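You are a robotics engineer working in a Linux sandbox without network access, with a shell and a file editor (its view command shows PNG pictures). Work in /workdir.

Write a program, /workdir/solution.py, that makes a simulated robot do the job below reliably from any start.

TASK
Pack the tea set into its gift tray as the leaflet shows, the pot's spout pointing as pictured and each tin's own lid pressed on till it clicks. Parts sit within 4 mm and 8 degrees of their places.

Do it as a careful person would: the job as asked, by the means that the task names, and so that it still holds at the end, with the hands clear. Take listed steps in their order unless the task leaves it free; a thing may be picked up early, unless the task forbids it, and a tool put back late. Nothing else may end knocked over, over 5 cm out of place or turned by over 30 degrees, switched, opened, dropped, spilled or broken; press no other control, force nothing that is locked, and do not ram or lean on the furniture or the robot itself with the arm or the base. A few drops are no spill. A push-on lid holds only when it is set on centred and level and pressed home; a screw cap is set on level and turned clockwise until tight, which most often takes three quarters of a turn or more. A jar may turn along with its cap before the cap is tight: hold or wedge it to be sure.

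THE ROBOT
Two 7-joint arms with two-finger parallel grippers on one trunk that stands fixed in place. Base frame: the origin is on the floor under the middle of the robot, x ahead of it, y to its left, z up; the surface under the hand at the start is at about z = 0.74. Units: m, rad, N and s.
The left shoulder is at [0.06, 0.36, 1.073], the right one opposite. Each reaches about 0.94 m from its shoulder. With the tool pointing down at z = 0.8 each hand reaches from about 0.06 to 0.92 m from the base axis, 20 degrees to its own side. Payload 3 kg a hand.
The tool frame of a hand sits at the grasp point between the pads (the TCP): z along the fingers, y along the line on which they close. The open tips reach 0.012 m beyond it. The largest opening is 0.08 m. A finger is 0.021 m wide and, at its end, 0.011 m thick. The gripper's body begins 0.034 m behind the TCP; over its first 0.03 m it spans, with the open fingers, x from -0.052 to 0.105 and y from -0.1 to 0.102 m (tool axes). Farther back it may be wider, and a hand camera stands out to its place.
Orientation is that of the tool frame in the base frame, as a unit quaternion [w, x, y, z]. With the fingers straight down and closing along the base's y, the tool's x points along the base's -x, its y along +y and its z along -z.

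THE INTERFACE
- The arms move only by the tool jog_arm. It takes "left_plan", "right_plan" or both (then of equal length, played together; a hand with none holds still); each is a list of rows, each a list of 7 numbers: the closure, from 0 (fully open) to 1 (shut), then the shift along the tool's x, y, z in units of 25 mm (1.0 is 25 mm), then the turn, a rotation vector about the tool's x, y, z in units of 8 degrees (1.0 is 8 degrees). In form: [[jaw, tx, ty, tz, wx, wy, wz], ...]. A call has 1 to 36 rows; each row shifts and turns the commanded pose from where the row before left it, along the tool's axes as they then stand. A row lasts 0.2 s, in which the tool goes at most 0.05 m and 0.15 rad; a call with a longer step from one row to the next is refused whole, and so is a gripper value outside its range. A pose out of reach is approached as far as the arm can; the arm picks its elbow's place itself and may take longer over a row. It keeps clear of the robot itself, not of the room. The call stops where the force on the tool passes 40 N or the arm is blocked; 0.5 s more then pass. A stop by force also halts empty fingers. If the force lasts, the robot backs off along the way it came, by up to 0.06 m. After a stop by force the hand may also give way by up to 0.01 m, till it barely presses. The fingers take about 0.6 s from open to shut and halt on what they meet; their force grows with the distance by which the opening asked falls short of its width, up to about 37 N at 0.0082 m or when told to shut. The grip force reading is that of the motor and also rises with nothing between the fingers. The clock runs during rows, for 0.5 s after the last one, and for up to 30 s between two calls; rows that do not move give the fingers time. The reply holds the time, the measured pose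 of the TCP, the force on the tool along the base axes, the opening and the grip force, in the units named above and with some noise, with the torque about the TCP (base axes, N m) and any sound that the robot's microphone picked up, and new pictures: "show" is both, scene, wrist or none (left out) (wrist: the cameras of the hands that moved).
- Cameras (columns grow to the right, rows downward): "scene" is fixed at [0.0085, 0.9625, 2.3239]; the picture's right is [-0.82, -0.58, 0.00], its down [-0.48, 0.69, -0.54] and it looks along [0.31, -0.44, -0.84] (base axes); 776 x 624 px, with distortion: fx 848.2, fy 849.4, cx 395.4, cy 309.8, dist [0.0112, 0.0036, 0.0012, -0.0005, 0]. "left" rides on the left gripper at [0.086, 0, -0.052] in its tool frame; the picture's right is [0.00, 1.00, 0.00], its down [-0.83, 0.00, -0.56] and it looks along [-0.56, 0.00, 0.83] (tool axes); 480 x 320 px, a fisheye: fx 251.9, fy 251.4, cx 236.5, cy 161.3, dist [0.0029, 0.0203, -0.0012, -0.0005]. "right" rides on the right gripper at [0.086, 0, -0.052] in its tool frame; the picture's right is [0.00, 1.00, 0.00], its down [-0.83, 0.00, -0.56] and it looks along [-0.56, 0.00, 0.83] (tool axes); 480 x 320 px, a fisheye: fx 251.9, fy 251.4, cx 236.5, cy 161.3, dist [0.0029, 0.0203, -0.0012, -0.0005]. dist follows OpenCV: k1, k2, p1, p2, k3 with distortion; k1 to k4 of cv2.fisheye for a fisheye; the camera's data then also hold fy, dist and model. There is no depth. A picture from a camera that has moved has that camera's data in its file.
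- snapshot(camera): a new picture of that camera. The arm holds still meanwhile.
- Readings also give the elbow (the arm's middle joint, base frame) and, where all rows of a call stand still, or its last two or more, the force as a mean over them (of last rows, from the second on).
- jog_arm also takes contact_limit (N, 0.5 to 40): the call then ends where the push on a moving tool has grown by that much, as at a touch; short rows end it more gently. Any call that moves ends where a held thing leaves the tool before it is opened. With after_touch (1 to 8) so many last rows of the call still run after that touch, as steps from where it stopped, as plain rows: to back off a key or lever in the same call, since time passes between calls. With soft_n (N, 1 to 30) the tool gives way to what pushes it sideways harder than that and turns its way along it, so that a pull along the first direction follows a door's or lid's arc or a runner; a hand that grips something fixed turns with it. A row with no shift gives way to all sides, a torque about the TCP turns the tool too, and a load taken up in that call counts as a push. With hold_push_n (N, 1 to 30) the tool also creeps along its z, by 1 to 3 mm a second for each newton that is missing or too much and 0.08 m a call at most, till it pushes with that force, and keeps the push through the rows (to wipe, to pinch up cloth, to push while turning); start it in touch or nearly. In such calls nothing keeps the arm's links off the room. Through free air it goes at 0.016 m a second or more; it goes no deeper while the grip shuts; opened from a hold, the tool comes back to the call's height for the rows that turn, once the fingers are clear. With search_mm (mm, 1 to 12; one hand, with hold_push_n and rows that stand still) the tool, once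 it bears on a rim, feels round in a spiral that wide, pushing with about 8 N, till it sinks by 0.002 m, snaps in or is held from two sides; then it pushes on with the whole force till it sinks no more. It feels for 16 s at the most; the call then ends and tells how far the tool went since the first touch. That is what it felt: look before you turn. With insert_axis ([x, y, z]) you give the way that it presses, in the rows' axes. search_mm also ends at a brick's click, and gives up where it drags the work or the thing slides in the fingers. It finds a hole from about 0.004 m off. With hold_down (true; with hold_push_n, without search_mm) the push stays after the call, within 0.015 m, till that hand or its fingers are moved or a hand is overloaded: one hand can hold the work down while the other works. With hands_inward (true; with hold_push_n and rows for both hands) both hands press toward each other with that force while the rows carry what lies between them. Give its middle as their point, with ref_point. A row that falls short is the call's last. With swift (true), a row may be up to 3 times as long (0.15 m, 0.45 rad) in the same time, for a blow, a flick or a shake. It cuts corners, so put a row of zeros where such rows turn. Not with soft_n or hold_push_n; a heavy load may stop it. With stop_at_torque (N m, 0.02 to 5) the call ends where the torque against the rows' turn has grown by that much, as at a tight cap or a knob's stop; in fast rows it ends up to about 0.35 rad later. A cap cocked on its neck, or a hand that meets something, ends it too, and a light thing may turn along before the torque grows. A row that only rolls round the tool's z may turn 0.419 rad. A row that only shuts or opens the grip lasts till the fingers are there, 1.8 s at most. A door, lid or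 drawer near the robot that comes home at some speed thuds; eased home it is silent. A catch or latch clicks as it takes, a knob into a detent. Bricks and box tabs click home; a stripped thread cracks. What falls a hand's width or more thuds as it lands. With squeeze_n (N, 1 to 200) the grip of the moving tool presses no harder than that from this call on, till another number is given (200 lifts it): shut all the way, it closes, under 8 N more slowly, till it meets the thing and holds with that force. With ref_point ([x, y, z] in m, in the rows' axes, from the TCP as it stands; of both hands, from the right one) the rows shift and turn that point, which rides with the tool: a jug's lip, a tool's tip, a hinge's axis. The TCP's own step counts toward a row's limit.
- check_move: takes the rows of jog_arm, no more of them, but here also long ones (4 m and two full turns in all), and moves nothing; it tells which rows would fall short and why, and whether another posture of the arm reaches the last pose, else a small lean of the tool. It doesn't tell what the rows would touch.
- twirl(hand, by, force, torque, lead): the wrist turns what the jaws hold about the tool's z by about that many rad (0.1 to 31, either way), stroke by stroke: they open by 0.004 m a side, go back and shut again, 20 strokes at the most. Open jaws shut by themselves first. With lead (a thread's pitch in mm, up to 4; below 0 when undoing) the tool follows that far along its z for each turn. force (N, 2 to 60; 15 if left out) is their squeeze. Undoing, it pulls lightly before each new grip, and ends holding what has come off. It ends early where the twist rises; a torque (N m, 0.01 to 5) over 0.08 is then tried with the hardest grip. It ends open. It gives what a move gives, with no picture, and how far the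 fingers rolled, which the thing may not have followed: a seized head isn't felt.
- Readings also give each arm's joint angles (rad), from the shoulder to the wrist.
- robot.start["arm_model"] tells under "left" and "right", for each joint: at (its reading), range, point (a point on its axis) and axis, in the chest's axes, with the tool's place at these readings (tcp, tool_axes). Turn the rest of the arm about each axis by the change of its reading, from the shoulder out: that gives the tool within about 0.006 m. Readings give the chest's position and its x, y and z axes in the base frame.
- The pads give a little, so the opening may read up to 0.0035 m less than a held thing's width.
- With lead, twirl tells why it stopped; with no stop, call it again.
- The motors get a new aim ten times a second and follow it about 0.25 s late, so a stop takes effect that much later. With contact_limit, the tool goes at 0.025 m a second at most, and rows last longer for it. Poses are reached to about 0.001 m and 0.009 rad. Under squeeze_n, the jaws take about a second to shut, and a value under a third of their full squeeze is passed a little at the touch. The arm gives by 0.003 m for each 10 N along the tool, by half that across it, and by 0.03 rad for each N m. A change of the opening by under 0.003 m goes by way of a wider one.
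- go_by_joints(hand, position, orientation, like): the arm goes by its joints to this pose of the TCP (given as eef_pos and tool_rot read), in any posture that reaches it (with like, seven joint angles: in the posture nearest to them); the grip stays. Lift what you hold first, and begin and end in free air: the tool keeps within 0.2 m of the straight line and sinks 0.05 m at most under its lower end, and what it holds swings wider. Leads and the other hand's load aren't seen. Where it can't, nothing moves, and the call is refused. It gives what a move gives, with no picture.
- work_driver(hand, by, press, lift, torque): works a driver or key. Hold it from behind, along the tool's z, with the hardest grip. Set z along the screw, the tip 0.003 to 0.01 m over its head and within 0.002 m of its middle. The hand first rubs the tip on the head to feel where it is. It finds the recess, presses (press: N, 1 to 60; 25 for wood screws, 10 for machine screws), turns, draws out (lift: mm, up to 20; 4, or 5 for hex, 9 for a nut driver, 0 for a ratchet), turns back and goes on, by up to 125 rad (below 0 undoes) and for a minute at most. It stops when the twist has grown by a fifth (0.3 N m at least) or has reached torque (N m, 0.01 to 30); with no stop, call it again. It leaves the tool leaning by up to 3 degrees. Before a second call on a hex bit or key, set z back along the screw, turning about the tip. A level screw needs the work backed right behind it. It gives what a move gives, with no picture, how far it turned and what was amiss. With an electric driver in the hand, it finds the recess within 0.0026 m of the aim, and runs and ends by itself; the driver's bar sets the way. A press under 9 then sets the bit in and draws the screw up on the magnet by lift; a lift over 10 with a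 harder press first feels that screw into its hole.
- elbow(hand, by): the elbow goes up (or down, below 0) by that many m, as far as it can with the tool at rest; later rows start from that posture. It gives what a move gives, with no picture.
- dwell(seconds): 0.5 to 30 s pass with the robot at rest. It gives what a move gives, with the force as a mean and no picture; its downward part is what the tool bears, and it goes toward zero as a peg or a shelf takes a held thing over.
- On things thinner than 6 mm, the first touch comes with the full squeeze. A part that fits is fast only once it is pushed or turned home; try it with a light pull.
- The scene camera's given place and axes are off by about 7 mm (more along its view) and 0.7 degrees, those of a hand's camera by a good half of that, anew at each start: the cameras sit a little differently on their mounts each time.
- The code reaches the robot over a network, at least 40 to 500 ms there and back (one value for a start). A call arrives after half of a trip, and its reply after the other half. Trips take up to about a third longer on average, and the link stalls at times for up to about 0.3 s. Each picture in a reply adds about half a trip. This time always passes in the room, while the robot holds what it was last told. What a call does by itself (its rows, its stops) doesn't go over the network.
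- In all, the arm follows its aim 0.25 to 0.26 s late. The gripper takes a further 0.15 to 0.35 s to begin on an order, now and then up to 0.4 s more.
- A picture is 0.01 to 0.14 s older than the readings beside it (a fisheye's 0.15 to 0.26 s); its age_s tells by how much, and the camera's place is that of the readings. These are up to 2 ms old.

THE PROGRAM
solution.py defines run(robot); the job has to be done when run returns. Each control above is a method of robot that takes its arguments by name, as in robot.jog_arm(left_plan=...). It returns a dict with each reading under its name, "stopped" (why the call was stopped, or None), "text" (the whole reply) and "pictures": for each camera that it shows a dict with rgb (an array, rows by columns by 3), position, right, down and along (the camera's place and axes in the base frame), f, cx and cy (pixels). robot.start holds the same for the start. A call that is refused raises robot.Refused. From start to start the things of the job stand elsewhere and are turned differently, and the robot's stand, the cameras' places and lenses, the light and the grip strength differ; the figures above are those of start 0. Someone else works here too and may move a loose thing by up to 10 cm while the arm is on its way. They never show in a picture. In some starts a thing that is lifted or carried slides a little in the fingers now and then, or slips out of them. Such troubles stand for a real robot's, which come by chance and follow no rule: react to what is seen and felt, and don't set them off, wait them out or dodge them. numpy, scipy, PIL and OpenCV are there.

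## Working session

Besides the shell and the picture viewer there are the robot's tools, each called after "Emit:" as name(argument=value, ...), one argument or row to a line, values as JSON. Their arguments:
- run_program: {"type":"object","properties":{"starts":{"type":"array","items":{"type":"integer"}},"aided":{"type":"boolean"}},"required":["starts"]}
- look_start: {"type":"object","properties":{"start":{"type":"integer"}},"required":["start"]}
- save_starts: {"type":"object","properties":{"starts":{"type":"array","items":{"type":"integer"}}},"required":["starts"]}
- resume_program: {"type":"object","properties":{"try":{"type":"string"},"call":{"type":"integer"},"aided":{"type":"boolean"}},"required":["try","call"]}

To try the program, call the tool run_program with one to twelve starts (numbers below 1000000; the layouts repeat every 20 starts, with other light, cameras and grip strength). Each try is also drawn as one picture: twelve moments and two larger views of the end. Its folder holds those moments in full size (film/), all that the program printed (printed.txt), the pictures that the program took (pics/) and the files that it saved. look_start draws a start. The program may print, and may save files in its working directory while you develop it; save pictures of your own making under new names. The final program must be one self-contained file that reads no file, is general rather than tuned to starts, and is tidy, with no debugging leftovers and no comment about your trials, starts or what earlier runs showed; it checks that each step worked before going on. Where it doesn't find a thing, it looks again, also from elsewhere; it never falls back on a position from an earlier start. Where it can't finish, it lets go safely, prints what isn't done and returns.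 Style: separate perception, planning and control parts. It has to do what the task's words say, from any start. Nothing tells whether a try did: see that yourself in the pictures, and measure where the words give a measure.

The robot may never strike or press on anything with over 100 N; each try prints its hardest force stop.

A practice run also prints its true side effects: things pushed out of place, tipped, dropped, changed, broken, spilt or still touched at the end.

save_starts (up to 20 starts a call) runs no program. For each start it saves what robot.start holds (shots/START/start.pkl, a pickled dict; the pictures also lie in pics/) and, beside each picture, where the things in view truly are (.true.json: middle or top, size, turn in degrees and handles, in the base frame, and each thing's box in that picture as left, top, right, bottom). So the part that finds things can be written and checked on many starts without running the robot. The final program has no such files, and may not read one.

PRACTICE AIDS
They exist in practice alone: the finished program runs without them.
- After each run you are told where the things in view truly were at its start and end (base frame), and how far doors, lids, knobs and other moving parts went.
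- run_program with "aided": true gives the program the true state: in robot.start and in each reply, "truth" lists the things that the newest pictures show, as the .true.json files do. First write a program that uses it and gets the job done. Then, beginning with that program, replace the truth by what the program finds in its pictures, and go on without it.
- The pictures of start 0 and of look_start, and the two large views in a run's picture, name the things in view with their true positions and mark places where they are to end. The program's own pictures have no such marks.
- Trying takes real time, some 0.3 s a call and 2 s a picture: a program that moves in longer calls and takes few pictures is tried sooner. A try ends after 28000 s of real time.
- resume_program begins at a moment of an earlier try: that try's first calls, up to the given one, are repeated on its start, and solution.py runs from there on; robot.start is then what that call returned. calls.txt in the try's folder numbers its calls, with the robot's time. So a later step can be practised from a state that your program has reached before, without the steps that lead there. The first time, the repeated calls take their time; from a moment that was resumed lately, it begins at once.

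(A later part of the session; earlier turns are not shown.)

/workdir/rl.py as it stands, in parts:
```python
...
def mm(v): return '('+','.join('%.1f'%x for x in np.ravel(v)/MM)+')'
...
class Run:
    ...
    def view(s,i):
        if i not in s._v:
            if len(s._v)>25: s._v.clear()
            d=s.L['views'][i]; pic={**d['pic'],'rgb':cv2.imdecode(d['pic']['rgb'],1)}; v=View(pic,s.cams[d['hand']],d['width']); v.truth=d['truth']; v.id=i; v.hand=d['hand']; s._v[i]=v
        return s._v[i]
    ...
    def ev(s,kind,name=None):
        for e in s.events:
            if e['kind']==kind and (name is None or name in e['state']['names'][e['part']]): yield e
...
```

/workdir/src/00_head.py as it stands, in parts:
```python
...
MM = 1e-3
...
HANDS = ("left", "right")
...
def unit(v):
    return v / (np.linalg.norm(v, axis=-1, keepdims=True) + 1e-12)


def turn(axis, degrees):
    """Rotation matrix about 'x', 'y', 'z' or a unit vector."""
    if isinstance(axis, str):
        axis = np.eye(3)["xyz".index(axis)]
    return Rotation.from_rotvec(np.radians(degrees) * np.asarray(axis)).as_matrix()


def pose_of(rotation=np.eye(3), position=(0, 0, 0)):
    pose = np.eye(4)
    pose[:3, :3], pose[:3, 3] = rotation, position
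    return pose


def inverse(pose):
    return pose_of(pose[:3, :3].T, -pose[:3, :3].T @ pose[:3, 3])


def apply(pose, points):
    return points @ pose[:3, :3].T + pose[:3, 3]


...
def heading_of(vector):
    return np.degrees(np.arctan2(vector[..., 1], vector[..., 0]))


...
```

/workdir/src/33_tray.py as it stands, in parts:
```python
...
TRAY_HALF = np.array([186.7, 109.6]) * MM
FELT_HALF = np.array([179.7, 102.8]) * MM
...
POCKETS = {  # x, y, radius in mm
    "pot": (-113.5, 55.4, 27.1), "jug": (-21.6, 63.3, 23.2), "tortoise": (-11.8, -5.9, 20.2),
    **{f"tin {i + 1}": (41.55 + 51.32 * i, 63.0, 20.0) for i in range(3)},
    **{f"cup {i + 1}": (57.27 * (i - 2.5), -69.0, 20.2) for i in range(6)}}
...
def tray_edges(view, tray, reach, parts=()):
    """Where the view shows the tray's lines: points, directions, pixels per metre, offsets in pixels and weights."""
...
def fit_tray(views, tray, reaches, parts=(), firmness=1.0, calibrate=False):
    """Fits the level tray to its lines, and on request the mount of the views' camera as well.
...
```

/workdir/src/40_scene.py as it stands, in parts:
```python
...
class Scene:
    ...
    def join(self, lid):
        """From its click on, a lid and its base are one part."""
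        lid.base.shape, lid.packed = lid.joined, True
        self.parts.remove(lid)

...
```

View /workdir/runs/014_start226/film.png

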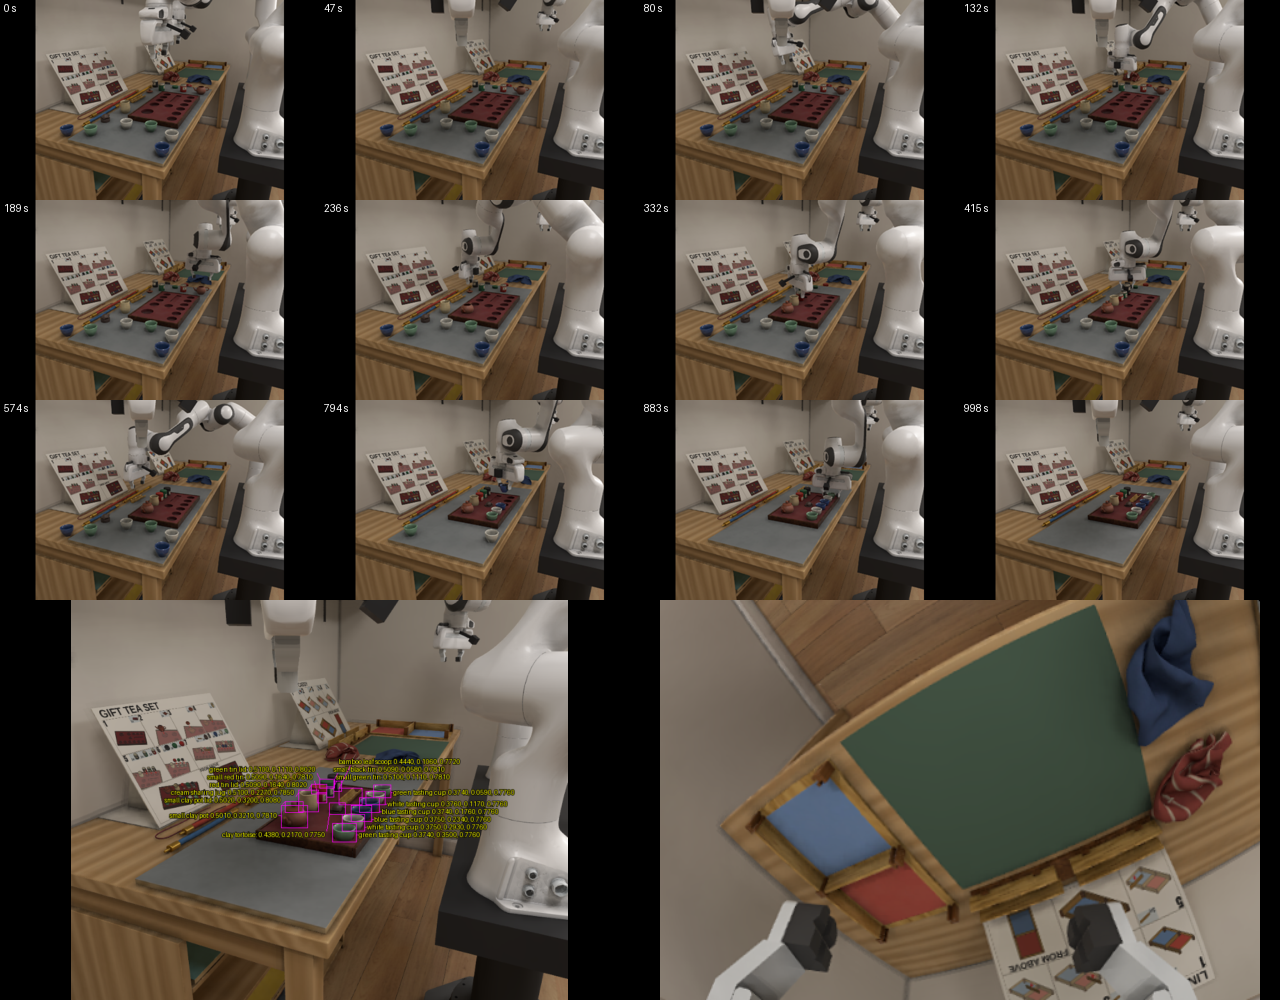

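```bash
cd /workdir; grep -h survey runs/014_start224/dev.txt | cut -c1-260; awk '/== /{p=($0~/L-blackT/)} p' runs/014_start224/dev.txt | grep -v "elbow\|track" | cut -c1-150; echo; awk '/== /{p=($0~/ greenT|set_aside|look_ar/)} p' runs/014_start234/dev.txt | grep -v "elbow\|track" | cut -c1-150 | head -70
```

```text
 224 survey [0.5457 0.2057 0.771 ] 30 views; pot 0.75 L-pot 0.77 jug 0.74 redT 0.67 greenT 0.72 blackT 0.80 L-redT 0.87 L-greenT 0.89 L-blackT 0.56 t160 scoop 0.77 tortoise 0.72 cup1(gre 0.76 cup2(whi 0.74 cup3(blu 0.88 cup4(blu 0.85 cup5(whi 0.73 cup6(gre 0.7
 735 == advance L-blackT
 747    review L-blackT v74 0.68 moved (0.4,0.4,0.1) tilt 160 
 750    move L-blackT right SPOT [ 0.61 -0.07] from [ 0.77 -0.2 ] pitch -15>55 head -26>-24 w 37.1 gaps (7.0,7.0)
 757    refit L-blackT v76 0.69 moved (0.2,0.1,-0.4) tilt 156 
 760    feel touched False miss (-0.4,-0.0,-0.2) F [0.3, 1.1, -0.1]
 763    grip w 37.6 f 22.0
 772    held L-blackT v77 0.80 moved (0.9,0.7,-0.2) tilt 90 
 777    feel touched True miss (0.7,0.3,18.2) F [-0.3, -0.7, 0.8]
 781 == advance L-blackT
 799    review L-blackT v78 0.80 moved (24.7,-15.6,-9.0) tilt 180 
 802    move L-blackT right SPOT [ 0.63 -0.16] from [ 0.63 -0.08] pitch -30>60 head -149>-98 w 37.0 gaps (7.0,7.0)
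 816    refit L-blackT v80 0.67 moved (0.1,-0.0,-2.6) tilt 179 
 820    feel touched False miss (-0.4,-0.1,-0.1) F [-0.1, -0.3, 1.0]
 822    grip w 37.4 f 24.5
 843    held L-blackT v81 0.70 moved (0.5,-0.7,-0.4) tilt 89 
 849    feel touched True miss (0.4,0.9,17.8) F [0.9, -0.5, -0.2]
 854 == advance L-blackT
 869    review L-blackT v82 0.66 moved (-0.2,-0.3,2.0) tilt 91 
 869    move L-blackT right final from [ 0.63 -0.15] pitch 56>-35 head 79>90 w 37.2 gaps (7.0,3.0)
 876    refit L-blackT v84 0.67 moved (-0.0,0.1,-0.4) tilt 92 
 881    feel touched False miss (-1.4,-0.5,-0.3) F [-0.2, -0.9, -0.1]
 883    grip w 37.6 f 26.4
 896    held L-blackT v85 0.74 moved (0.4,0.1,-0.3) tilt 2 
 904    feel touched True miss (0.5,0.1,13.6) F [0.6, 0.6, 0.4]
 910    held L-blackT v86 0.74 moved (0.4,0.1,-0.3) tilt 1 
 918    feel touched True miss (0.7,-0.7,14.4) F [-0.6, -0.4, 0.7]
 923    held L-blackT v87 0.74 moved (0.4,0.1,-0.3) tilt 0 
 931    feel touched True miss (0.2,0.2,14.3) F [-0.4, -0.8, 0.7]
 936    held L-blackT v88 0.75 moved (0.4,0.1,-0.3) tilt 0 
 946    feel touched True miss (-0.1,-0.9,13.9) F [0.2, 0.0, 0.7]
 950    held L-blackT v89 0.74 moved (0.4,0.1,-0.3) tilt 0 
 956    feel touched True miss (1.1,-1.1,13.6) F [0.6, -1.1, 1.0]
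 961    held L-blackT v90 0.74 moved (0.4,0.1,-0.3) tilt 0 
 969    feel touched True miss (0.6,-0.9,13.5) F [0.5, 0.1, 1.2]
 973    held L-blackT v91 0.73 moved (0.4,0.1,-0.3) tilt 0 
 984    feel touched True miss (0.8,-0.6,14.2) F [-0.3, -0.1, 0.5]
 990    held L-blackT v92 0.74 moved (0.3,0.1,-0.3) tilt 0 
 999    feel touched True miss (0.8,1.5,14.2) F [1.0, -0.7, 1.3]
1004    held L-blackT v93 0.73 moved (0.3,0.1,-0.3) tilt 0 
1013    feel touched True miss (0.1,0.1,18.3) F [0.1, 0.5, 0.6]
1017    held L-blackT v94 0.75 moved (0.4,0.1,-0.3) tilt 0 
1023    feel touched True miss (-0.0,-0.4,13.2) F [1.7, -0.4, 1.5]
1028    held L-blackT v95 0.75 moved (0.4,0.1,-0.3) tilt 1 
1036    feel touched True miss (0.3,0.5,14.3) F [-0.5, -0.2, 1.3]
1041    held L-blackT v96 0.74 moved (0.3,0.1,-0.3) tilt 0 
1049    feel touched True miss (-0.1,1.1,13.7) F [0.2, 0.1, 0.4]
1052    held L-blackT v97 0.74 moved (0.4,0.1,-0.3) tilt 0 
1064    feel touched True miss (0.6,-0.0,9.2) F [0.7, -0.1, 0.4]
1069    reply {'hold_push_n': 10} None heard snap F [0.6, -5.8, 5.2] at (609.1,58.9,807.0) w 37.5
1076    refit blackT v98 0.55 moved (0.5,0.3,-0.0) tilt 0 err(0.6,-1.6,4.4) tilt 0/0 yaw -0
1076    seated blackT True (1.8,-0.3,-0.0) tilt 0.0 yaw 0.8

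 596 == look_around [0.56 0.01 0.85]
 616    seated jug True (0.2,-1.6,0.0) tilt 0.0 yaw -0.3
 616    review jug v56 0.71 moved (0.4,0.3,0.0) tilt 0 err(-0.0,-0.1,0.9) tilt 0/0 yaw 1
 642    examine redT v58 [ 0.55 -0.04] 0.67 tilt 56 err(0.8,0.3,-0.7) tilt 56/56 yaw 1
 730 == advance greenT
 745    review greenT v68 0.73 moved (-0.2,-0.0,0.5) tilt 0 err(-0.2,0.6,0.1) tilt 0/0 yaw -0
 746    move greenT right final from [ 0.68 -0.26] pitch 0>0 head 39>60 w 36.8 gaps (7.0,7.0)
 753    refit greenT v70 0.75 moved (-0.1,0.1,-0.0) tilt 0 err(-0.3,0.7,0.0) tilt 0/0 yaw -0
 757    feel touched False miss (0.0,-0.3,-0.8) F [0.9, 0.1, 0.2]
 759    grip w 36.8 f 13.9
 776    held greenT v71 0.31 moved (-0.3,0.4,-10.2) tilt 15 err(0.3,0.8,1.2) tilt 15/2 yaw -2
 781    held greenT v72 0.29 moved (-0.1,1.1,-9.0) tilt 0 err(-1.2,-1.2,1.7) tilt 0/16 yaw -4
 789    feel touched True miss (0.0,0.7,21.4) F [0.8, -0.2, 0.9]
 793    held greenT v73 0.28 moved (-0.0,1.1,-9.0) tilt 1 err(-0.5,-1.2,1.9) tilt 1/16 yaw -4
 796    feel touched True miss (-0.1,-0.1,21.1) F [0.4, 0.3, 0.5]
 800    held greenT v74 0.25 moved (0.0,1.0,-8.8) tilt 0 err(-0.8,-1.2,2.0) tilt 0/16 yaw -4
 804    feel touched True miss (0.9,1.2,22.7) F [0.2, 0.0, 0.2]
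 808    held greenT v75 0.27 moved (0.0,1.1,-8.9) tilt 1 err(-0.9,-1.1,2.1) tilt 1/16 yaw -3
 814    feel touched True miss (0.2,-0.1,21.7) F [0.3, -1.4, 0.8]
 818    held greenT v76 0.25 moved (0.1,0.9,-8.6) tilt 2 err(-0.7,-2.0,2.4) tilt 2/17 yaw -4
 823    feel touched True miss (-0.0,0.5,21.3) F [-0.3, 0.3, -0.5]
 827    held greenT v77 0.27 moved (0.0,1.1,-9.2) tilt 1 err(-0.4,-0.9,1.5) tilt 1/15 yaw -4
 831    feel touched True miss (-0.3,0.5,21.1) F [-0.3, 0.3, 0.0]
 835    held greenT v78 0.27 moved (-0.0,1.2,-9.1) tilt 0 err(-1.3,-1.1,1.5) tilt 0/16 yaw -4
 843    feel touched True miss (1.3,0.6,21.5) F [-0.7, 0.1, -0.2]
 846    held greenT v79 0.26 moved (0.0,0.9,-8.5) tilt 1 err(-1.2,-1.7,1.9) tilt 1/16 yaw -4
 850    feel touched True miss (1.5,-0.4,21.9) F [-0.2, 0.2, -0.4]
 854    held greenT v80 0.27 moved (-0.1,1.0,-8.8) tilt 1 err(-1.3,-1.5,1.9) tilt 1/15 yaw -4
 857    feel touched True miss (0.1,0.0,22.9) F [-0.7, 0.3, -0.2]
 861    held greenT v81 0.26 moved (0.0,0.9,-8.5) tilt 2 err(-0.8,-1.6,2.7) tilt 2/17 yaw -4
 865    feel touched True miss (-0.5,-0.7,22.6) F [-0.1, 0.4, 0.2]
 869    held greenT v82 0.28 moved (0.1,1.2,-9.4) tilt 1 err(-0.8,-0.7,1.4) tilt 1/15 yaw -4
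 873    feel touched True miss (0.5,0.5,20.8) F [0.5, 0.2, -0.5]
 877    held greenT v83 0.55 moved (0.2,1.2,-11.3) tilt 14 err(-1.0,-1.1,-0.5) tilt 14/14 yaw -2
 881    held greenT v84 0.33 moved (-0.3,0.5,-10.5) tilt 15 err(0.4,0.5,1.2) tilt 15/1 yaw -2
 888    held greenT v85 0.26 moved (-0.1,1.2,-9.0) tilt 0 err(-1.1,-1.5,2.2) tilt 0/16 yaw -3
 892    feel touched True miss (0.2,0.4,22.2) F [0.2, -0.9, 0.9]
 898    held greenT v86 0.26 moved (0.0,1.2,-9.3) tilt 0 err(-1.4,-1.2,1.6) tilt 0/15 yaw -3
 907    feel touched True miss (0.7,-0.4,21.2) F [0.5, -0.2, -0.5]
 911    held greenT v87 0.27 moved (-0.1,1.1,-8.8) tilt 1 err(-0.7,-0.9,2.0) tilt 1/15 yaw -4
 918    feel touched True miss (-0.1,-1.5,20.8) F [0.1, -0.4, 2.0]
 920    SETBACK Setback the green tin does not go down into its place
 924 == set_aside
 932    reply {} stopped in row 8 (right hand): the held thing left the tool; the commanded pose is now the measured one heard None F [0.4, -0.4, 1.4]
 932    SETBACK Slipped the part has left the fingers
 935 == look_around [ 0.66 -0.24  0.9 ]
 961    examine greenT v90 [ 0.65 -0.18] 0.76 tilt 90 err(-0.6,0.8,-0.4) tilt 90/90 yaw 1
 961 == advance greenT
 971    untwist right [-2.7  1.   2.1  2.3 -0.8  1.5  0.3] [-0.9 -0.4  0.   2.4  0.   1.1 -0.4]
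 989    review greenT v92 0.69 moved (0.7,-0.8,0.3) tilt 90 err(0.0,-0.0,-0.0) tilt 90/90 yaw 0
 989    move greenT left final from [ 0.65 -0.17] pitch -35>55 head -109>-118 w 36.8 gaps (7.0,7.0)
 996    refit greenT v94 0.66 moved (-0.1,-0.0,0.3) tilt 89 err(-0.1,-0.0,0.2) tilt 89/90 yaw -1
 999    feel touched False miss (0.4,-1.9,-0.4) F [0.4, 0.0, -0.1]
1003    grip w 36.8 f 12.6
1015    held greenT v95 0.62 moved (0.1,0.4,-0.1) tilt 1 err(0.1,-0.3,0.8) tilt 1/1 yaw 1
1021    feel touched True miss (0.9,-0.9,10.0) F [0.5, 0.6, 0.5]
1028    refit greenT v96 0.44 moved (1.5,-0.9,-0.4) tilt 5 err(2.0,-1.0,1.0) tilt 5/0 yaw 2
1028    seated greenT True (2.2,3.7,1.9) tilt 4.9 yaw -0.5
1187 == look_around [ 0.57 -0.1   0.88]
1196    seated redT True (-0.5,0.3,0.0) tilt 0.0 yaw -1.1
1196    review redT v112 0.58 moved (-0.1,0.8,-0.0) tilt 0 err(-1.7,-0.2,3.8) tilt 0/0 yaw 0
1197    seated greenT True (0.3,-0.8,-1.5) tilt 3.5 yaw -1.4
1197    review greenT v112 0.61 moved (-1.5,0.8,-3.4) tilt 3 err(-1.3,1.3,-0.8) tilt 3/0 yaw 1
1197    seated blackT True (0.5,-1.1,-0.0) tilt 0.0 yaw 0.6
1197    review blackT v112 0.51 moved (-0.8,0.2,-0.0) tilt 0 err(-0.6,1.1,0.7) tilt 0/0 yaw 1
1367 == look_around [ 0.49 -0.04  0.86]
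1380    review redT v128 0.58 moved (0.0,0.0,0.0) tilt 0 err(-2.5,-0.5,4.2) tilt 0/0 yaw 0
1381    seated greenT True (-1.7,1.7,-2.7) tilt 2.0 yaw 0.2
1381    review greenT v128 0.80 moved (0.5,1.9,-2.7) tilt 2 err(-0.3,0.7,1.6) tilt 2/0 yaw 2
1381    seated blackT True (-0.5,-0.3,-2.6) tilt 0.7 yaw -1.3
```

```bash
cd /workdir; sed -n 1,60p src/33_tray.py; cat > a45.py <<'EOF'
from rl import *
import sys
for d in sorted(glob.glob('runs/%s*'%sys.argv[1])):
    r=Run(d[5:]); t0=r.L['survey']['tray']; nom=np.round((t0[:2,3]-(.045,.005))/.05)*.05+(.045,.005)
    out=[]
    for e in r.ev('track'):
        if e['ok']: out.append('%d%s%d(%.1f,%.1f)'%(sum(e['state']['packed']),r.L['views'][e['views'][0]]['hand'][0],len(e['views']),*((e['tray'][:2,3]-nom)/MM)))
        else: out.append('FAIL')
    print(d[-3:],mm(t0[:2,3]-nom),'z%.1f'%(t0[2,3]/MM-770),' '.join(out[::2]+['|']+out[-3:]))
EOF
python a45.py 014
```

```text
# ======================================================================================
# Perception: the tray, which also serves to calibrate the cameras
# ======================================================================================

# The tray's frame lies in the middle of its top, x to the right and y to the back of the leaflet's top view.
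TRAY_HALF = np.array([186.7, 109.6]) * MM
FELT_HALF = np.array([179.7, 102.8]) * MM
TRAY_TOP = 0.77
TRAY_THICKNESS = 18 * MM
BOARD_THICKNESS = 12 * MM
POCKETS = {  # x, y, radius in mm
    "pot": (-113.5, 55.4, 27.1), "jug": (-21.6, 63.3, 23.2), "tortoise": (-11.8, -5.9, 20.2),
    **{f"tin {i + 1}": (41.55 + 51.32 * i, 63.0, 20.0) for i in range(3)},
    **{f"cup {i + 1}": (57.27 * (i - 2.5), -69.0, 20.2) for i in range(6)}}
SLOT = (97.8, -4.6, 55.7, 14.7)  # x, y, half length, half width in mm
POCKET_DEPTH, SLOT_DEPTH = 11 * MM, 5 * MM


def tray_lines(feet):
    """The felt's border and the rims of the pockets with no foot in them, all in the tray's frame.

    Returns points, their outward directions, and whether each lies on the border.
    """
    lines = []
    for side in radial(np.arange(0, 360, 90)):
        along = np.cross(UP, side)
        reach, length = abs(side[:2]) @ FELT_HALF, abs(along[:2]) @ FELT_HALF
        stops = np.arange(4 * MM - length, length - 4 * MM, 7 * MM)[:, None]
        lines.append((reach * side + 1.3 * MM * UP + stops * along, np.tile(side, (len(stops), 1))))
    on_border = sum(len(points) for points, _ in lines)
    ring = radial(np.arange(0, 360, 11.25))
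    for x, y, radius in POCKETS.values():
        if all(np.linalg.norm(foot - (x * MM, y * MM, -POCKET_DEPTH)) > 8 * MM for foot in feet):
            lines.append((MM * (radius * ring + (x, y, 0)), ring))
    points, outward = map(np.concatenate, zip(*lines))
    return points, outward, np.arange(len(points)) < on_border


def tray_edges(view, tray, reach, parts=()):
    """Where the view shows the tray's lines: points, directions, pixels per metre, offsets in pixels and weights."""
    points, outward, border = tray_lines([apply(inverse(tray), part.pose[:3, 3]) for part in parts])
    points, outward = apply(tray, points), outward @ tray[:3, :3].T
    sight = unit(view.eye - points)
    directions = unit(np.cross(np.cross(UP, outward), sight))
    pixels, normals, scale = view.across(points, directions)
    seen = view.sees(pixels) & (sight[:, 2] > 0.35) & ~hidden(points, view.eye, parts)
    brightening, steps = profiles(view.smooth[..., 0], pixels[seen], normals[seen], reach)
    reddening, _ = profiles(view.wine, pixels[seen], normals[seen], reach)
    change = np.where(border[seen, None], -reddening / 0.12, brightening / (0.05 * view.camera.grey[0]))
    offsets, strength = edge_offsets(change, steps, reach)
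    return points[seen], directions[seen], scale[seen], offsets, 1.0 * (strength > 1)


def hidden(points, eye, solids):
    """Whether any of the solids stands between each point and the eye."""
    return np.any([np.zeros(len(points), bool), *(solid.hides(points, eye) for solid in solids)], axis=0)


def within(pose, half_size, points):
220 (0.5,0.9) z1.4 0r1(0.1,1.2) 1l1(1.0,1.4) 2l1(0.6,-0.4) 3l1(-0.2,-0.9) 4l1(-0.3,-1.9) 5r1(0.9,-2.1) 6r1(0.8,-0.7) 6r1(1.0,-1.7) 6r1(1.3,-2.1) 6r1(1.3,-1.9) 6r1(-0.0,-1.7) 7l1(0.3,0.2) 8l1(0.5,2.8) 9l1(0.3,2.4) 10l1(-1.1,0.2) 11l1(-1.6,-0.0) 12l1(-0.8,0.1) 13l1(-2.0,-1.7) 14r2(0.3,-2.3) 14l2(0.3,1.3) | 14r2(0.3,-2.3) 14l2(-0.3,-0.4) 14l2(0.3,1.3)
221 (-0.6,1.0) z1.6 0l1(0.8,1.5) 1r1(0.8,2.4) 2l1(-0.0,-0.1) 3r1(1.6,-0.2) 4r1(1.9,-1.0) 5r1(1.6,-1.4) 6r1(1.0,0.1) 6r1(1.9,-1.2) 6r1(1.7,-1.2) 6r1(2.0,-1.7) 6r1(0.3,-0.7) 7l1(-0.9,0.3) 8l1(-0.9,2.1) 9r1(-0.4,2.0) 10r1(-0.9,0.8) 11l1(-1.7,0.2) 12l1(-2.2,-0.6) 13l1(-2.6,-1.5) 14l2(-1.2,-0.0) | 14r2(0.3,-1.3) 14l2(-1.2,-0.0) 14l2(-0.4,1.7)
223 (-0.1,1.6) z0.9 0r1(0.5,1.4) 1r1(0.5,1.1) 2l1(0.7,0.9) 3l1(0.4,-0.3) 4r1(1.2,-1.0) 5r1(1.4,-1.7) 6r1(1.3,-0.4) 6r1(1.4,-0.7) 6r1(1.4,-1.5) 6r1(0.4,-1.0) 7l1(-0.4,1.1) 8l1(-0.6,2.8) 9l1(-1.0,2.4) 10l1(-0.9,1.1) 10l1(-1.3,1.0) 11l1(-1.3,0.1) 12l1(-1.6,1.0) 13l1(-2.1,-1.3) 14l2(-0.6,0.7) | 14r2(0.4,-1.6) 14l2(-0.6,0.7) 14l2(-0.2,2.4)
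224 (0.7,0.7) z1.0 0l1(1.6,1.0) 1l1(1.8,0.5) 2l1(1.4,-0.3) 3l1(0.9,-1.8) 4l1(0.5,-2.7) 5l1(0.4,-3.1) 6r1(0.9,0.9) 6r1(1.2,-0.1) 6r1(0.9,-0.0) 6r1(0.5,-0.2) 6r1(0.3,0.1) 6r1(1.0,0.1) 6r1(0.5,0.1) 6r1(0.4,0.0) 6r1(0.2,-0.3) 6r1(-0.1,0.1) 7l1(0.3,-0.5) 8l1(-0.3,1.3) 9l1(-0.3,0.7) 10l1(-0.8,0.1) 11l1(-0.8,-0.1) 12l2(-0.3,2.8) 12l1(-1.4,-0.8) 13l1(-2.1,-2.7) 14l2(-0.0,-0.1) | 14r2(0.2,-0.8) 14l2(-0.0,-0.1) 14l2(1.1,0.9)
225 (1.2,0.9) z1.3 0l1(2.4,0.4) 0l1(2.4,0.2) 1l1(2.0,0.2) 2l1(1.2,-1.0) 3l1(-0.0,-1.5) 4l1(-0.5,-2.3) 5l1(-0.8,-3.3) 6l1(0.3,-1.3) 6l1(-0.4,-2.4) 6l1(-0.7,-3.2) 6l1(-0.8,-1.9) 6r2(-2.1,-0.9) 7l1(0.8,0.1) 8l1(0.8,2.1) 9l1(0.2,1.2) 10l1(-0.6,0.5) 11l1(-0.9,0.6) 12l1(-1.4,-0.2) 13l1(-2.2,-1.2) 13l2(0.0,-0.3) 13r2(-2.1,-1.1) 14l2(0.1,-0.1) | 14r2(-2.3,-1.7) 14l2(0.1,-0.1) 14l2(1.3,1.2)
226 (0.3,1.4) z1.1 0l1(1.5,1.2) 1l1(1.2,1.6) 2l1(1.5,0.5) 3l1(0.7,-0.6) 3l1(0.3,-0.7) 4l1(0.6,-1.7) 4l1(0.5,-1.7) 5l1(0.2,-2.0) 6l1(0.5,-0.8) 6l1(0.5,-1.5) 6r1(1.1,-2.6) 6l1(0.4,0.1) 7l1(-0.3,2.2) 8l1(-0.5,2.8) 9l1(-0.6,0.1) 10l1(-1.1,1.1) 11l1(-1.0,-0.7) 12l1(-1.6,-1.5) 13l2(-0.3,-0.1) 13r1(2.3,-0.7) 14r2(-0.0,-1.6) 14l2(0.5,2.1) | 14r2(-0.0,-1.6) 14l2(-0.0,-0.0) 14l2(0.5,2.1)
227 (0.2,1.4) z1.2 0r1(1.7,2.9) 1r1(-0.2,3.5) 2l1(-0.3,0.0) 3l1(0.2,-1.2) 3l1(0.2,-1.2) 4r1(1.6,1.2) 5r1(2.9,-0.8) 6r1(1.3,1.7) 6r1(1.4,1.6) 6l1(-0.4,-1.7) 6r1(1.7,0.4) 6r1(0.2,0.9) 7l1(-0.1,0.1) 8l1(-0.6,2.4) 9l1(-0.4,2.1) 9l1(-0.2,2.3) 9l1(-0.3,2.6) 10l1(-0.7,0.9) 11l1(-1.6,-0.2) 12l1(-1.7,-0.4) 13l1(-2.3,-1.2) 14r2(0.0,0.0) 14l2(0.3,1.9) | 14r2(0.0,0.0) 14l2(-0.5,0.4) 14l2(0.3,1.9)
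228 (1.1,0.6) z0.7 0r1(0.4,2.6) 1r1(-0.7,2.8) 2l1(1.8,-0.2) 3r1(0.4,0.8) 4r1(0.1,-0.3) 5r1(2.2,-1.1) 6r1(0.2,0.0) 6r1(0.7,0.2) 6r1(2.1,-1.1) 6r1(-0.4,-0.4) 7l1(-0.1,-0.3) 8l1(0.4,1.9) 9r1(-2.1,2.1) 10l1(-0.6,0.4) 11l1(-1.0,-0.2) 12l1(-1.4,-0.9) 13l1(-2.0,-1.4) 14r2(-0.3,-1.0) 14l2(1.1,1.2) | 14r2(-0.3,-1.0) 14l2(-0.0,-1.0) 14l2(1.1,1.2)
230 (-0.5,0.9) z1.6 0l1(1.0,1.0) 1l1(0.9,1.1) 2l1(0.8,-0.0) 3r1(1.2,0.0) 4r1(1.4,0.2) 4r1(1.5,0.1) 5l1(0.2,-2.5) 6r1(1.1,0.4) 6r1(1.2,0.1) 6r1(2.2,-1.4) 6r1(2.1,-1.4) 6r1(1.9,-1.1) 6r1(2.1,-1.3) 6r1(0.6,-0.4) 7l1(-0.8,0.2) 8l1(-1.1,1.6) 9l1(-1.1,1.3) 10l1(-1.2,0.1) 11l1(-1.6,-0.2) 12l1(-1.7,-1.4) 13l1(-2.0,-2.2) 14l2(-0.7,-0.4) | 14r2(1.0,-1.0) 14l2(-0.7,-0.4) 14l2(-0.3,1.7)
231 (1.3,0.6) z1.4 0r1(0.2,2.2) 1r1(0.8,2.7) 2l1(0.8,-1.3) 2l1(0.9,-1.4) 3l1(0.2,-2.0) 4l1(-0.3,-2.8) 5l1(-1.4,-3.1) 6r1(0.7,0.1) 6r1(0.4,-0.3) 6l1(-1.0,-2.0) 6r1(-0.8,-0.2) 7l1(0.5,-0.9) 8l1(0.8,2.5) 8l1(0.8,2.5) 9l1(0.1,1.7) 10l1(-0.7,0.8) 11l1(-1.2,0.3) 12l1(-1.9,-0.6) 13l1(-2.9,-1.9) 14l2(-0.4,-0.6) | 14r2(-0.3,-0.8) 14l2(-0.4,-0.6) 14l2(1.0,1.2)
234 (0.9,0.7) z0.9 0l1(2.3,0.2) 1r1(0.5,1.7) 2l1(0.9,-1.2) 3r2(0.4,-0.8) 3r1(-0.2,0.8) 3r1(-0.3,0.6) 3r1(-0.2,0.6) 4r1(0.3,-0.2) 4r1(0.4,-0.4) 4r1(0.4,-0.4) 4r1(0.1,-0.3) 4r1(0.1,-0.5) 4r1(0.4,-0.1) 4r1(0.2,-0.5) 4r1(0.3,-0.2) 4l1(0.8,-1.8) 5r1(-0.7,-0.9) 5r1(-0.7,-1.0) 6r1(0.4,0.1) 6r1(0.1,-0.3) 6r1(-0.1,-1.3) 6r1(-0.1,-1.0) 6r2(-0.8,-0.8) 6r1(-1.0,-0.1) 7l1(-0.3,0.4) 8l1(1.1,2.6) 9r1(-0.6,2.7) 10l1(-0.7,-0.0) 11l1(-1.6,-0.2) 12l1(-1.6,-0.2) 13l1(-2.7,-1.7) 14l2(-0.0,-0.5) | 14r2(-1.2,-0.7) 14l2(-0.0,-0.5) 14l2(1.4,1.2)
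236 (-0.1,1.2) z1.1 0r1(1.9,1.6) 0r1(2.2,1.6) 0r1(2.2,1.7) 1r1(1.4,1.8) 2r1(1.8,0.9) 3r1(0.9,-0.2) 3r1(1.0,0.0) 4l1(-0.3,-1.7) 5l1(-0.9,-2.6) 5l1(-1.2,-2.5) 5l1(-1.2,-2.4) 6l1(-0.8,-0.9) 6l1(-0.3,-0.6) 6l1(-0.7,-1.2) 6r1(1.5,-0.9) 6r1(0.7,-1.5) 6l1(-1.1,-1.5) 7r1(0.9,0.2) 8l1(-0.4,2.3) 8l1(-0.2,2.5) 9l1(-0.6,2.1) 10l1(-1.3,1.3) 11l1(-2.0,0.1) 12l1(-2.3,-0.6) 13l1(-2.7,-1.7) 14l2(-0.5,0.5) | 14r2(0.6,-0.7) 14l2(-0.5,0.5) 14l2(0.2,1.8)
```

```bash
cd /workdir; python - <<'EOF'
from rl import *
seen=set()
for d in sorted(glob.glob('runs/014*'))[:6]:
    r=Run(d[5:])
    for v in r.L['views']:
        for t in v['truth'] or []:
            if 'tray' in t['name'] and 'gift' in t['name']:
                k=(d,str(t))
                if k not in seen: seen.add(k); print(d[-3:],t)
EOF
ls shots | head -30; grep -il "gift tray" shots/*/pics/*.true.json start0/pics/*.json 2>/dev/null | head -3; cat start0/pics/000_left.json | head -c 1500
```

```text
221 {'name': 'lined gift tray', 'centre': [0.495, 0.005, 0.762], 'size': [0.378, 0.222, 0.021], 'yaw': -90.0, 'tilt': 0, 'foot_top_z': [0.752, 0.773]}
0
1
10
11
12
13
14
15
16
17
18
19
2
3
4
5
6
7
8
9
{"position": [0.4216, 0.3676, 1.0575], "right": [-0.0012, 1.0, 0.0012], "down": [0.8272, 0.0003, 0.5619], "along": [0.5619, 0.0017, -0.8272], "f": 251.9, "cx": 236.5, "cy": 161.3, "fy": 251.4, "dist": [0.0029, 0.0203, -0.0012, -0.0005], "model": "fisheye", "age_s": 0.195}
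```

```bash
cd /workdir; cat src/37_leaflet.py; cat > a46.py <<'EOF'
from rl import *
import copy
def calviews(r,hand):
    t=r.L['survey']['tray']; out=[]
    for i,d in enumerate(r.L['views'][:45]):
        if d['hand']!=hand: continue
        p=np.array(d['pic']['position']); a=np.array(d['pic']['along']); q=t[:3,3]+(0,.08*(1 if hand=='left' else -1),0)-p
        if np.linalg.norm(np.cross(q,a))<.012 and q@a<.26 and len(out)<4: out.append(i)
    return out
def nominal(r):
    t0=r.L['survey']['tray']; return pose_of(turn('z',-90),(*(np.round((t0[:2,3]-(.045,.005))/.05)*.05+(.045,.005)),.77))
if __name__=='__main__':
    K=1.0125
    for k in POCKETS: POCKETS[k]=tuple(K*x for x in POCKETS[k])
    FELT_HALF*=K; TRAY_HALF*=K
    sets=[]
    for d in sorted(glob.glob('runs/014*')):
        r=Run(d[5:])
        for h in HANDS:
            ids=calviews(r,h); vs=[]
            for i in ids: vs.append(r.view(i)); r._v.clear()
            sets.append((d[-3:],h,nominal(r),vs))
    for it in range(3):
        N={}; E=[]
        for name,h,nom,vs in sets:
            e0=vs[0].camera.error.copy()
            tray,share=fit_tray(vs,nom,(5,3,2,1.5),calibrate=True); m=inverse(nom)@tray; E.append(m[:3,3]/MM)
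            if it==0: print(name,h,len(vs),'%.2f'%share,mm(m[:3,3]),'yaw %.2f'%heading_of(m[:3,0]),'mount shift',mm((vs[0].camera.error-e0)[:3,3]))
            for v in vs:
                p,dr,sc,off,w=tray_edges(v,tray,1.5); loc=apply(inverse(tray),p)/MM; dl=dr@tray[:3,:3]
                for q,dd,s,o,ww in zip(loc,dl,sc,off,w):
                    if not ww or abs(o)>1.2: continue
                    if q[2]>1:
                        ax=0 if abs(abs(q[0])-FELT_HALF[0]/MM)<.1 else 1; N.setdefault(('b',ax,np.sign(q[ax])),[]).append((dd[ax]*s*MM,dd[2]*s*MM,o))
                    else:
                        k=min(POCKETS,key=lambda k:abs(np.hypot(*(q[:2]-POCKETS[k][:2]))-POCKETS[k][2])); u=unit(q[:2]-POCKETS[k][:2])
                        N.setdefault(k,[]).append((dd[0]*s*MM,dd[1]*s*MM,dd[:2]@u*s*MM,o))
        E=np.array(E); print('tray err mean',E.mean(0),'sd',E.std(0))
        for k,a in N.items():
            a=np.array(a); x=np.linalg.lstsq(a[:,:-1],a[:,-1],rcond=None)[0]
            if isinstance(k,str): POCKETS[k]=tuple(np.array(POCKETS[k])+x)
            else: FELT_HALF[k[1]]+=.5*k[2]*MM*np.linalg.lstsq(a[:,:1],a[:,-1],rcond=None)[0][0]
            if it==2: print(k,len(a),x,np.array(POCKETS.get(k,0)))
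        print(FELT_HALF/MM)
EOF
time python a46.py
```

```text
# ======================================================================================
# The job as the leaflet shows it
# ======================================================================================

LID_SEAT = 36 * MM  # the height of a lid's foot over that of its pot or tin


@dataclass(eq=False)
class Part(Solid):
    name: str = ""
    seat: np.ndarray = None  # its pose when packed, in the frame of the tray or of its base
    base: Solid = None  # the part that it is the lid of
    joined: Shape = None  # for a lid that clicks on: the shape that it and its base then make together
    packed: bool = False

    @property
    def clicks(self):
        return self.joined is not None


def leaflet_parts():
    """The parts in the order of the leaflet's steps. Their shapes' axes are drawn parallel to the tray's."""
    def in_pocket(name, shape, pocket):
        x, y, _ = POCKETS[pocket]
        return Part(shape, name=name, seat=pose_of(position=(x * MM, y * MM, -POCKET_DEPTH)))

    def lid_of(base, shape, joined=None):
        return Part(shape, name=f"lid of the {base.name}", seat=pose_of(position=LID_SEAT * UP), base=base,
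                    joined=joined)

    pot = in_pocket("pot", pot_shape(), "pot")
    colours = ("red", "green", "black")
    tins = [in_pocket(f"{colour} tin", tin_shape(colour), f"tin {i + 1}") for i, colour in enumerate(colours)]
    lids = [lid_of(tin, tin_lid_shape(colour), tin_shape(colour, closed=True)) for tin, colour in zip(tins, colours)]
    glazes = {"green": cup_shape("celadon"), "white": cup_shape("white"), "blue": cup_shape("blue")}
    cups = [in_pocket(f"cup {i + 1} ({glaze})", glazes[glaze], f"cup {i + 1}")
            for i, glaze in enumerate(("green", "white", "blue", "blue", "white", "green"))]
    scoop = Part(scoop_shape(), name="scoop", seat=pose_of(position=(SLOT[0] * MM, SLOT[1] * MM, -SLOT_DEPTH)))
    return [pot, lid_of(pot, pot_lid_shape()), in_pocket("jug", jug_shape(), "jug"), *tins, *lids,
            scoop, in_pocket("tortoise", tortoise_shape(), "tortoise"), *cups]
220 left 4 1.00 (0.0,0.1,0.8) yaw 0.14 mount shift (0.5,-0.4,-2.0)
220 right 4 1.00 (1.0,0.4,1.8) yaw -0.04 mount shift (-0.4,-0.3,-2.1)
221 left 4 1.00 (-0.0,-0.8,1.5) yaw 0.16 mount shift (0.3,-0.2,-2.3)
221 right 4 1.00 (-0.4,0.2,0.9) yaw 0.08 mount shift (-0.3,-0.2,-2.4)
223 left 4 1.00 (-0.7,-0.5,0.6) yaw 0.05 mount shift (0.4,-0.3,-2.2)
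223 right 4 1.00 (0.1,0.4,0.4) yaw 0.11 mount shift (-0.3,-0.3,-2.1)
224 left 4 1.00 (0.3,0.4,0.7) yaw 0.18 mount shift (0.4,-0.2,-2.2)
224 right 4 0.99 (-0.9,-0.2,0.9) yaw 0.16 mount shift (-0.3,-0.3,-1.9)
225 left 4 1.00 (-0.0,0.8,0.9) yaw 0.47 mount shift (0.4,-0.3,-2.2)
225 right 4 1.00 (-0.5,-2.0,1.5) yaw 0.98 mount shift (-0.2,-0.2,-2.4)
226 left 4 1.00 (-0.4,-0.2,1.0) yaw 0.10 mount shift (0.5,0.0,-2.6)
226 right 4 1.00 (0.4,-1.1,-0.7) yaw 0.40 mount shift (-0.3,-0.0,-2.5)
227 left 4 1.00 (-0.4,-0.1,0.8) yaw 0.20 mount shift (0.4,-0.3,-2.2)
227 right 4 1.00 (-1.2,0.6,0.1) yaw -0.14 mount shift (-0.1,-0.4,-2.1)
228 left 4 1.00 (0.4,0.7,0.5) yaw 0.36 mount shift (0.5,-0.2,-2.3)
228 right 4 0.99 (-0.0,-0.0,0.2) yaw -0.11 mount shift (-0.5,-0.2,-2.0)
230 left 4 1.00 (0.0,-0.7,1.2) yaw -0.00 mount shift (0.2,-0.2,-2.1)
230 right 4 1.00 (-0.4,0.4,1.3) yaw -0.18 mount shift (-0.3,-0.2,-2.3)
231 left 4 1.00 (0.4,0.9,1.3) yaw 0.52 mount shift (0.4,0.0,-2.5)
231 right 4 1.00 (-0.6,-0.3,0.8) yaw 0.14 mount shift (-0.2,-0.1,-2.4)
234 left 4 1.00 (0.3,0.6,0.6) yaw 0.37 mount shift (0.5,-0.2,-2.2)
234 right 4 0.99 (-0.9,-0.9,0.9) yaw 0.30 mount shift (0.0,0.0,-2.4)
236 left 4 1.00 (-0.3,-0.4,0.7) yaw 0.15 mount shift (0.5,-0.1,-2.0)
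236 right 4 1.00 (-0.3,0.5,1.1) yaw 0.26 mount shift (-0.2,-0.2,-2.0)
tray err mean [-0.17 -0.04  0.82] sd [0.49 0.68 0.51]
[182.19 104.27]
tray err mean [-0.18 -0.1   0.82] sd [0.49 0.69 0.51]
[182.2  104.29]
tray err mean [-0.18 -0.12  0.82] sd [0.49 0.69 0.51]
('b', 0, np.float64(1.0)) 1567 [-0.15  0.28] 0
('b', 1, np.float64(1.0)) 4300 [ 0.02 -0.05] 0
('b', 0, np.float64(-1.0)) 1587 [0.17 0.39] 0
('b', 1, np.float64(-1.0)) 3751 [0.08 0.48] 0
pot 2473 [ 0.01  0.   -0.  ] [-114.7    56.01   27.37]
jug 2950 [ 0.    0.01 -0.  ] [-21.86  63.97  23.37]
tortoise 3072 [ 0.    0.01 -0.  ] [-11.92  -5.96  20.38]
tin 1 2900 [-0.    0.01 -0.  ] [42.04 63.93 20.17]
tin 2 2813 [-0.    0.01  0.  ] [93.95 63.86 20.16]
tin 3 2220 [-0.    0.01  0.  ] [145.88  63.82  20.14]
cup 1 1946 [ 0.02  0.   -0.  ] [-144.8   -69.77   20.4 ]
cup 2 2309 [ 0.01  0.01 -0.  ] [-86.89 -69.79  20.39]
cup 3 2783 [ 0.01  0.01 -0.  ] [-28.96 -69.83  20.39]
cup 4 2832 [-0.    0.01 -0.  ] [ 28.96 -69.85  20.38]
cup 5 2259 [-0.01  0.01 -0.  ] [ 86.89 -69.85  20.39]
cup 6 1904 [-0.01  0.01 -0.  ] [144.81 -69.88  20.38]
[182.19 104.29]
real	0m9.389s
user	0m8.942s
sys	0m0.440s
```

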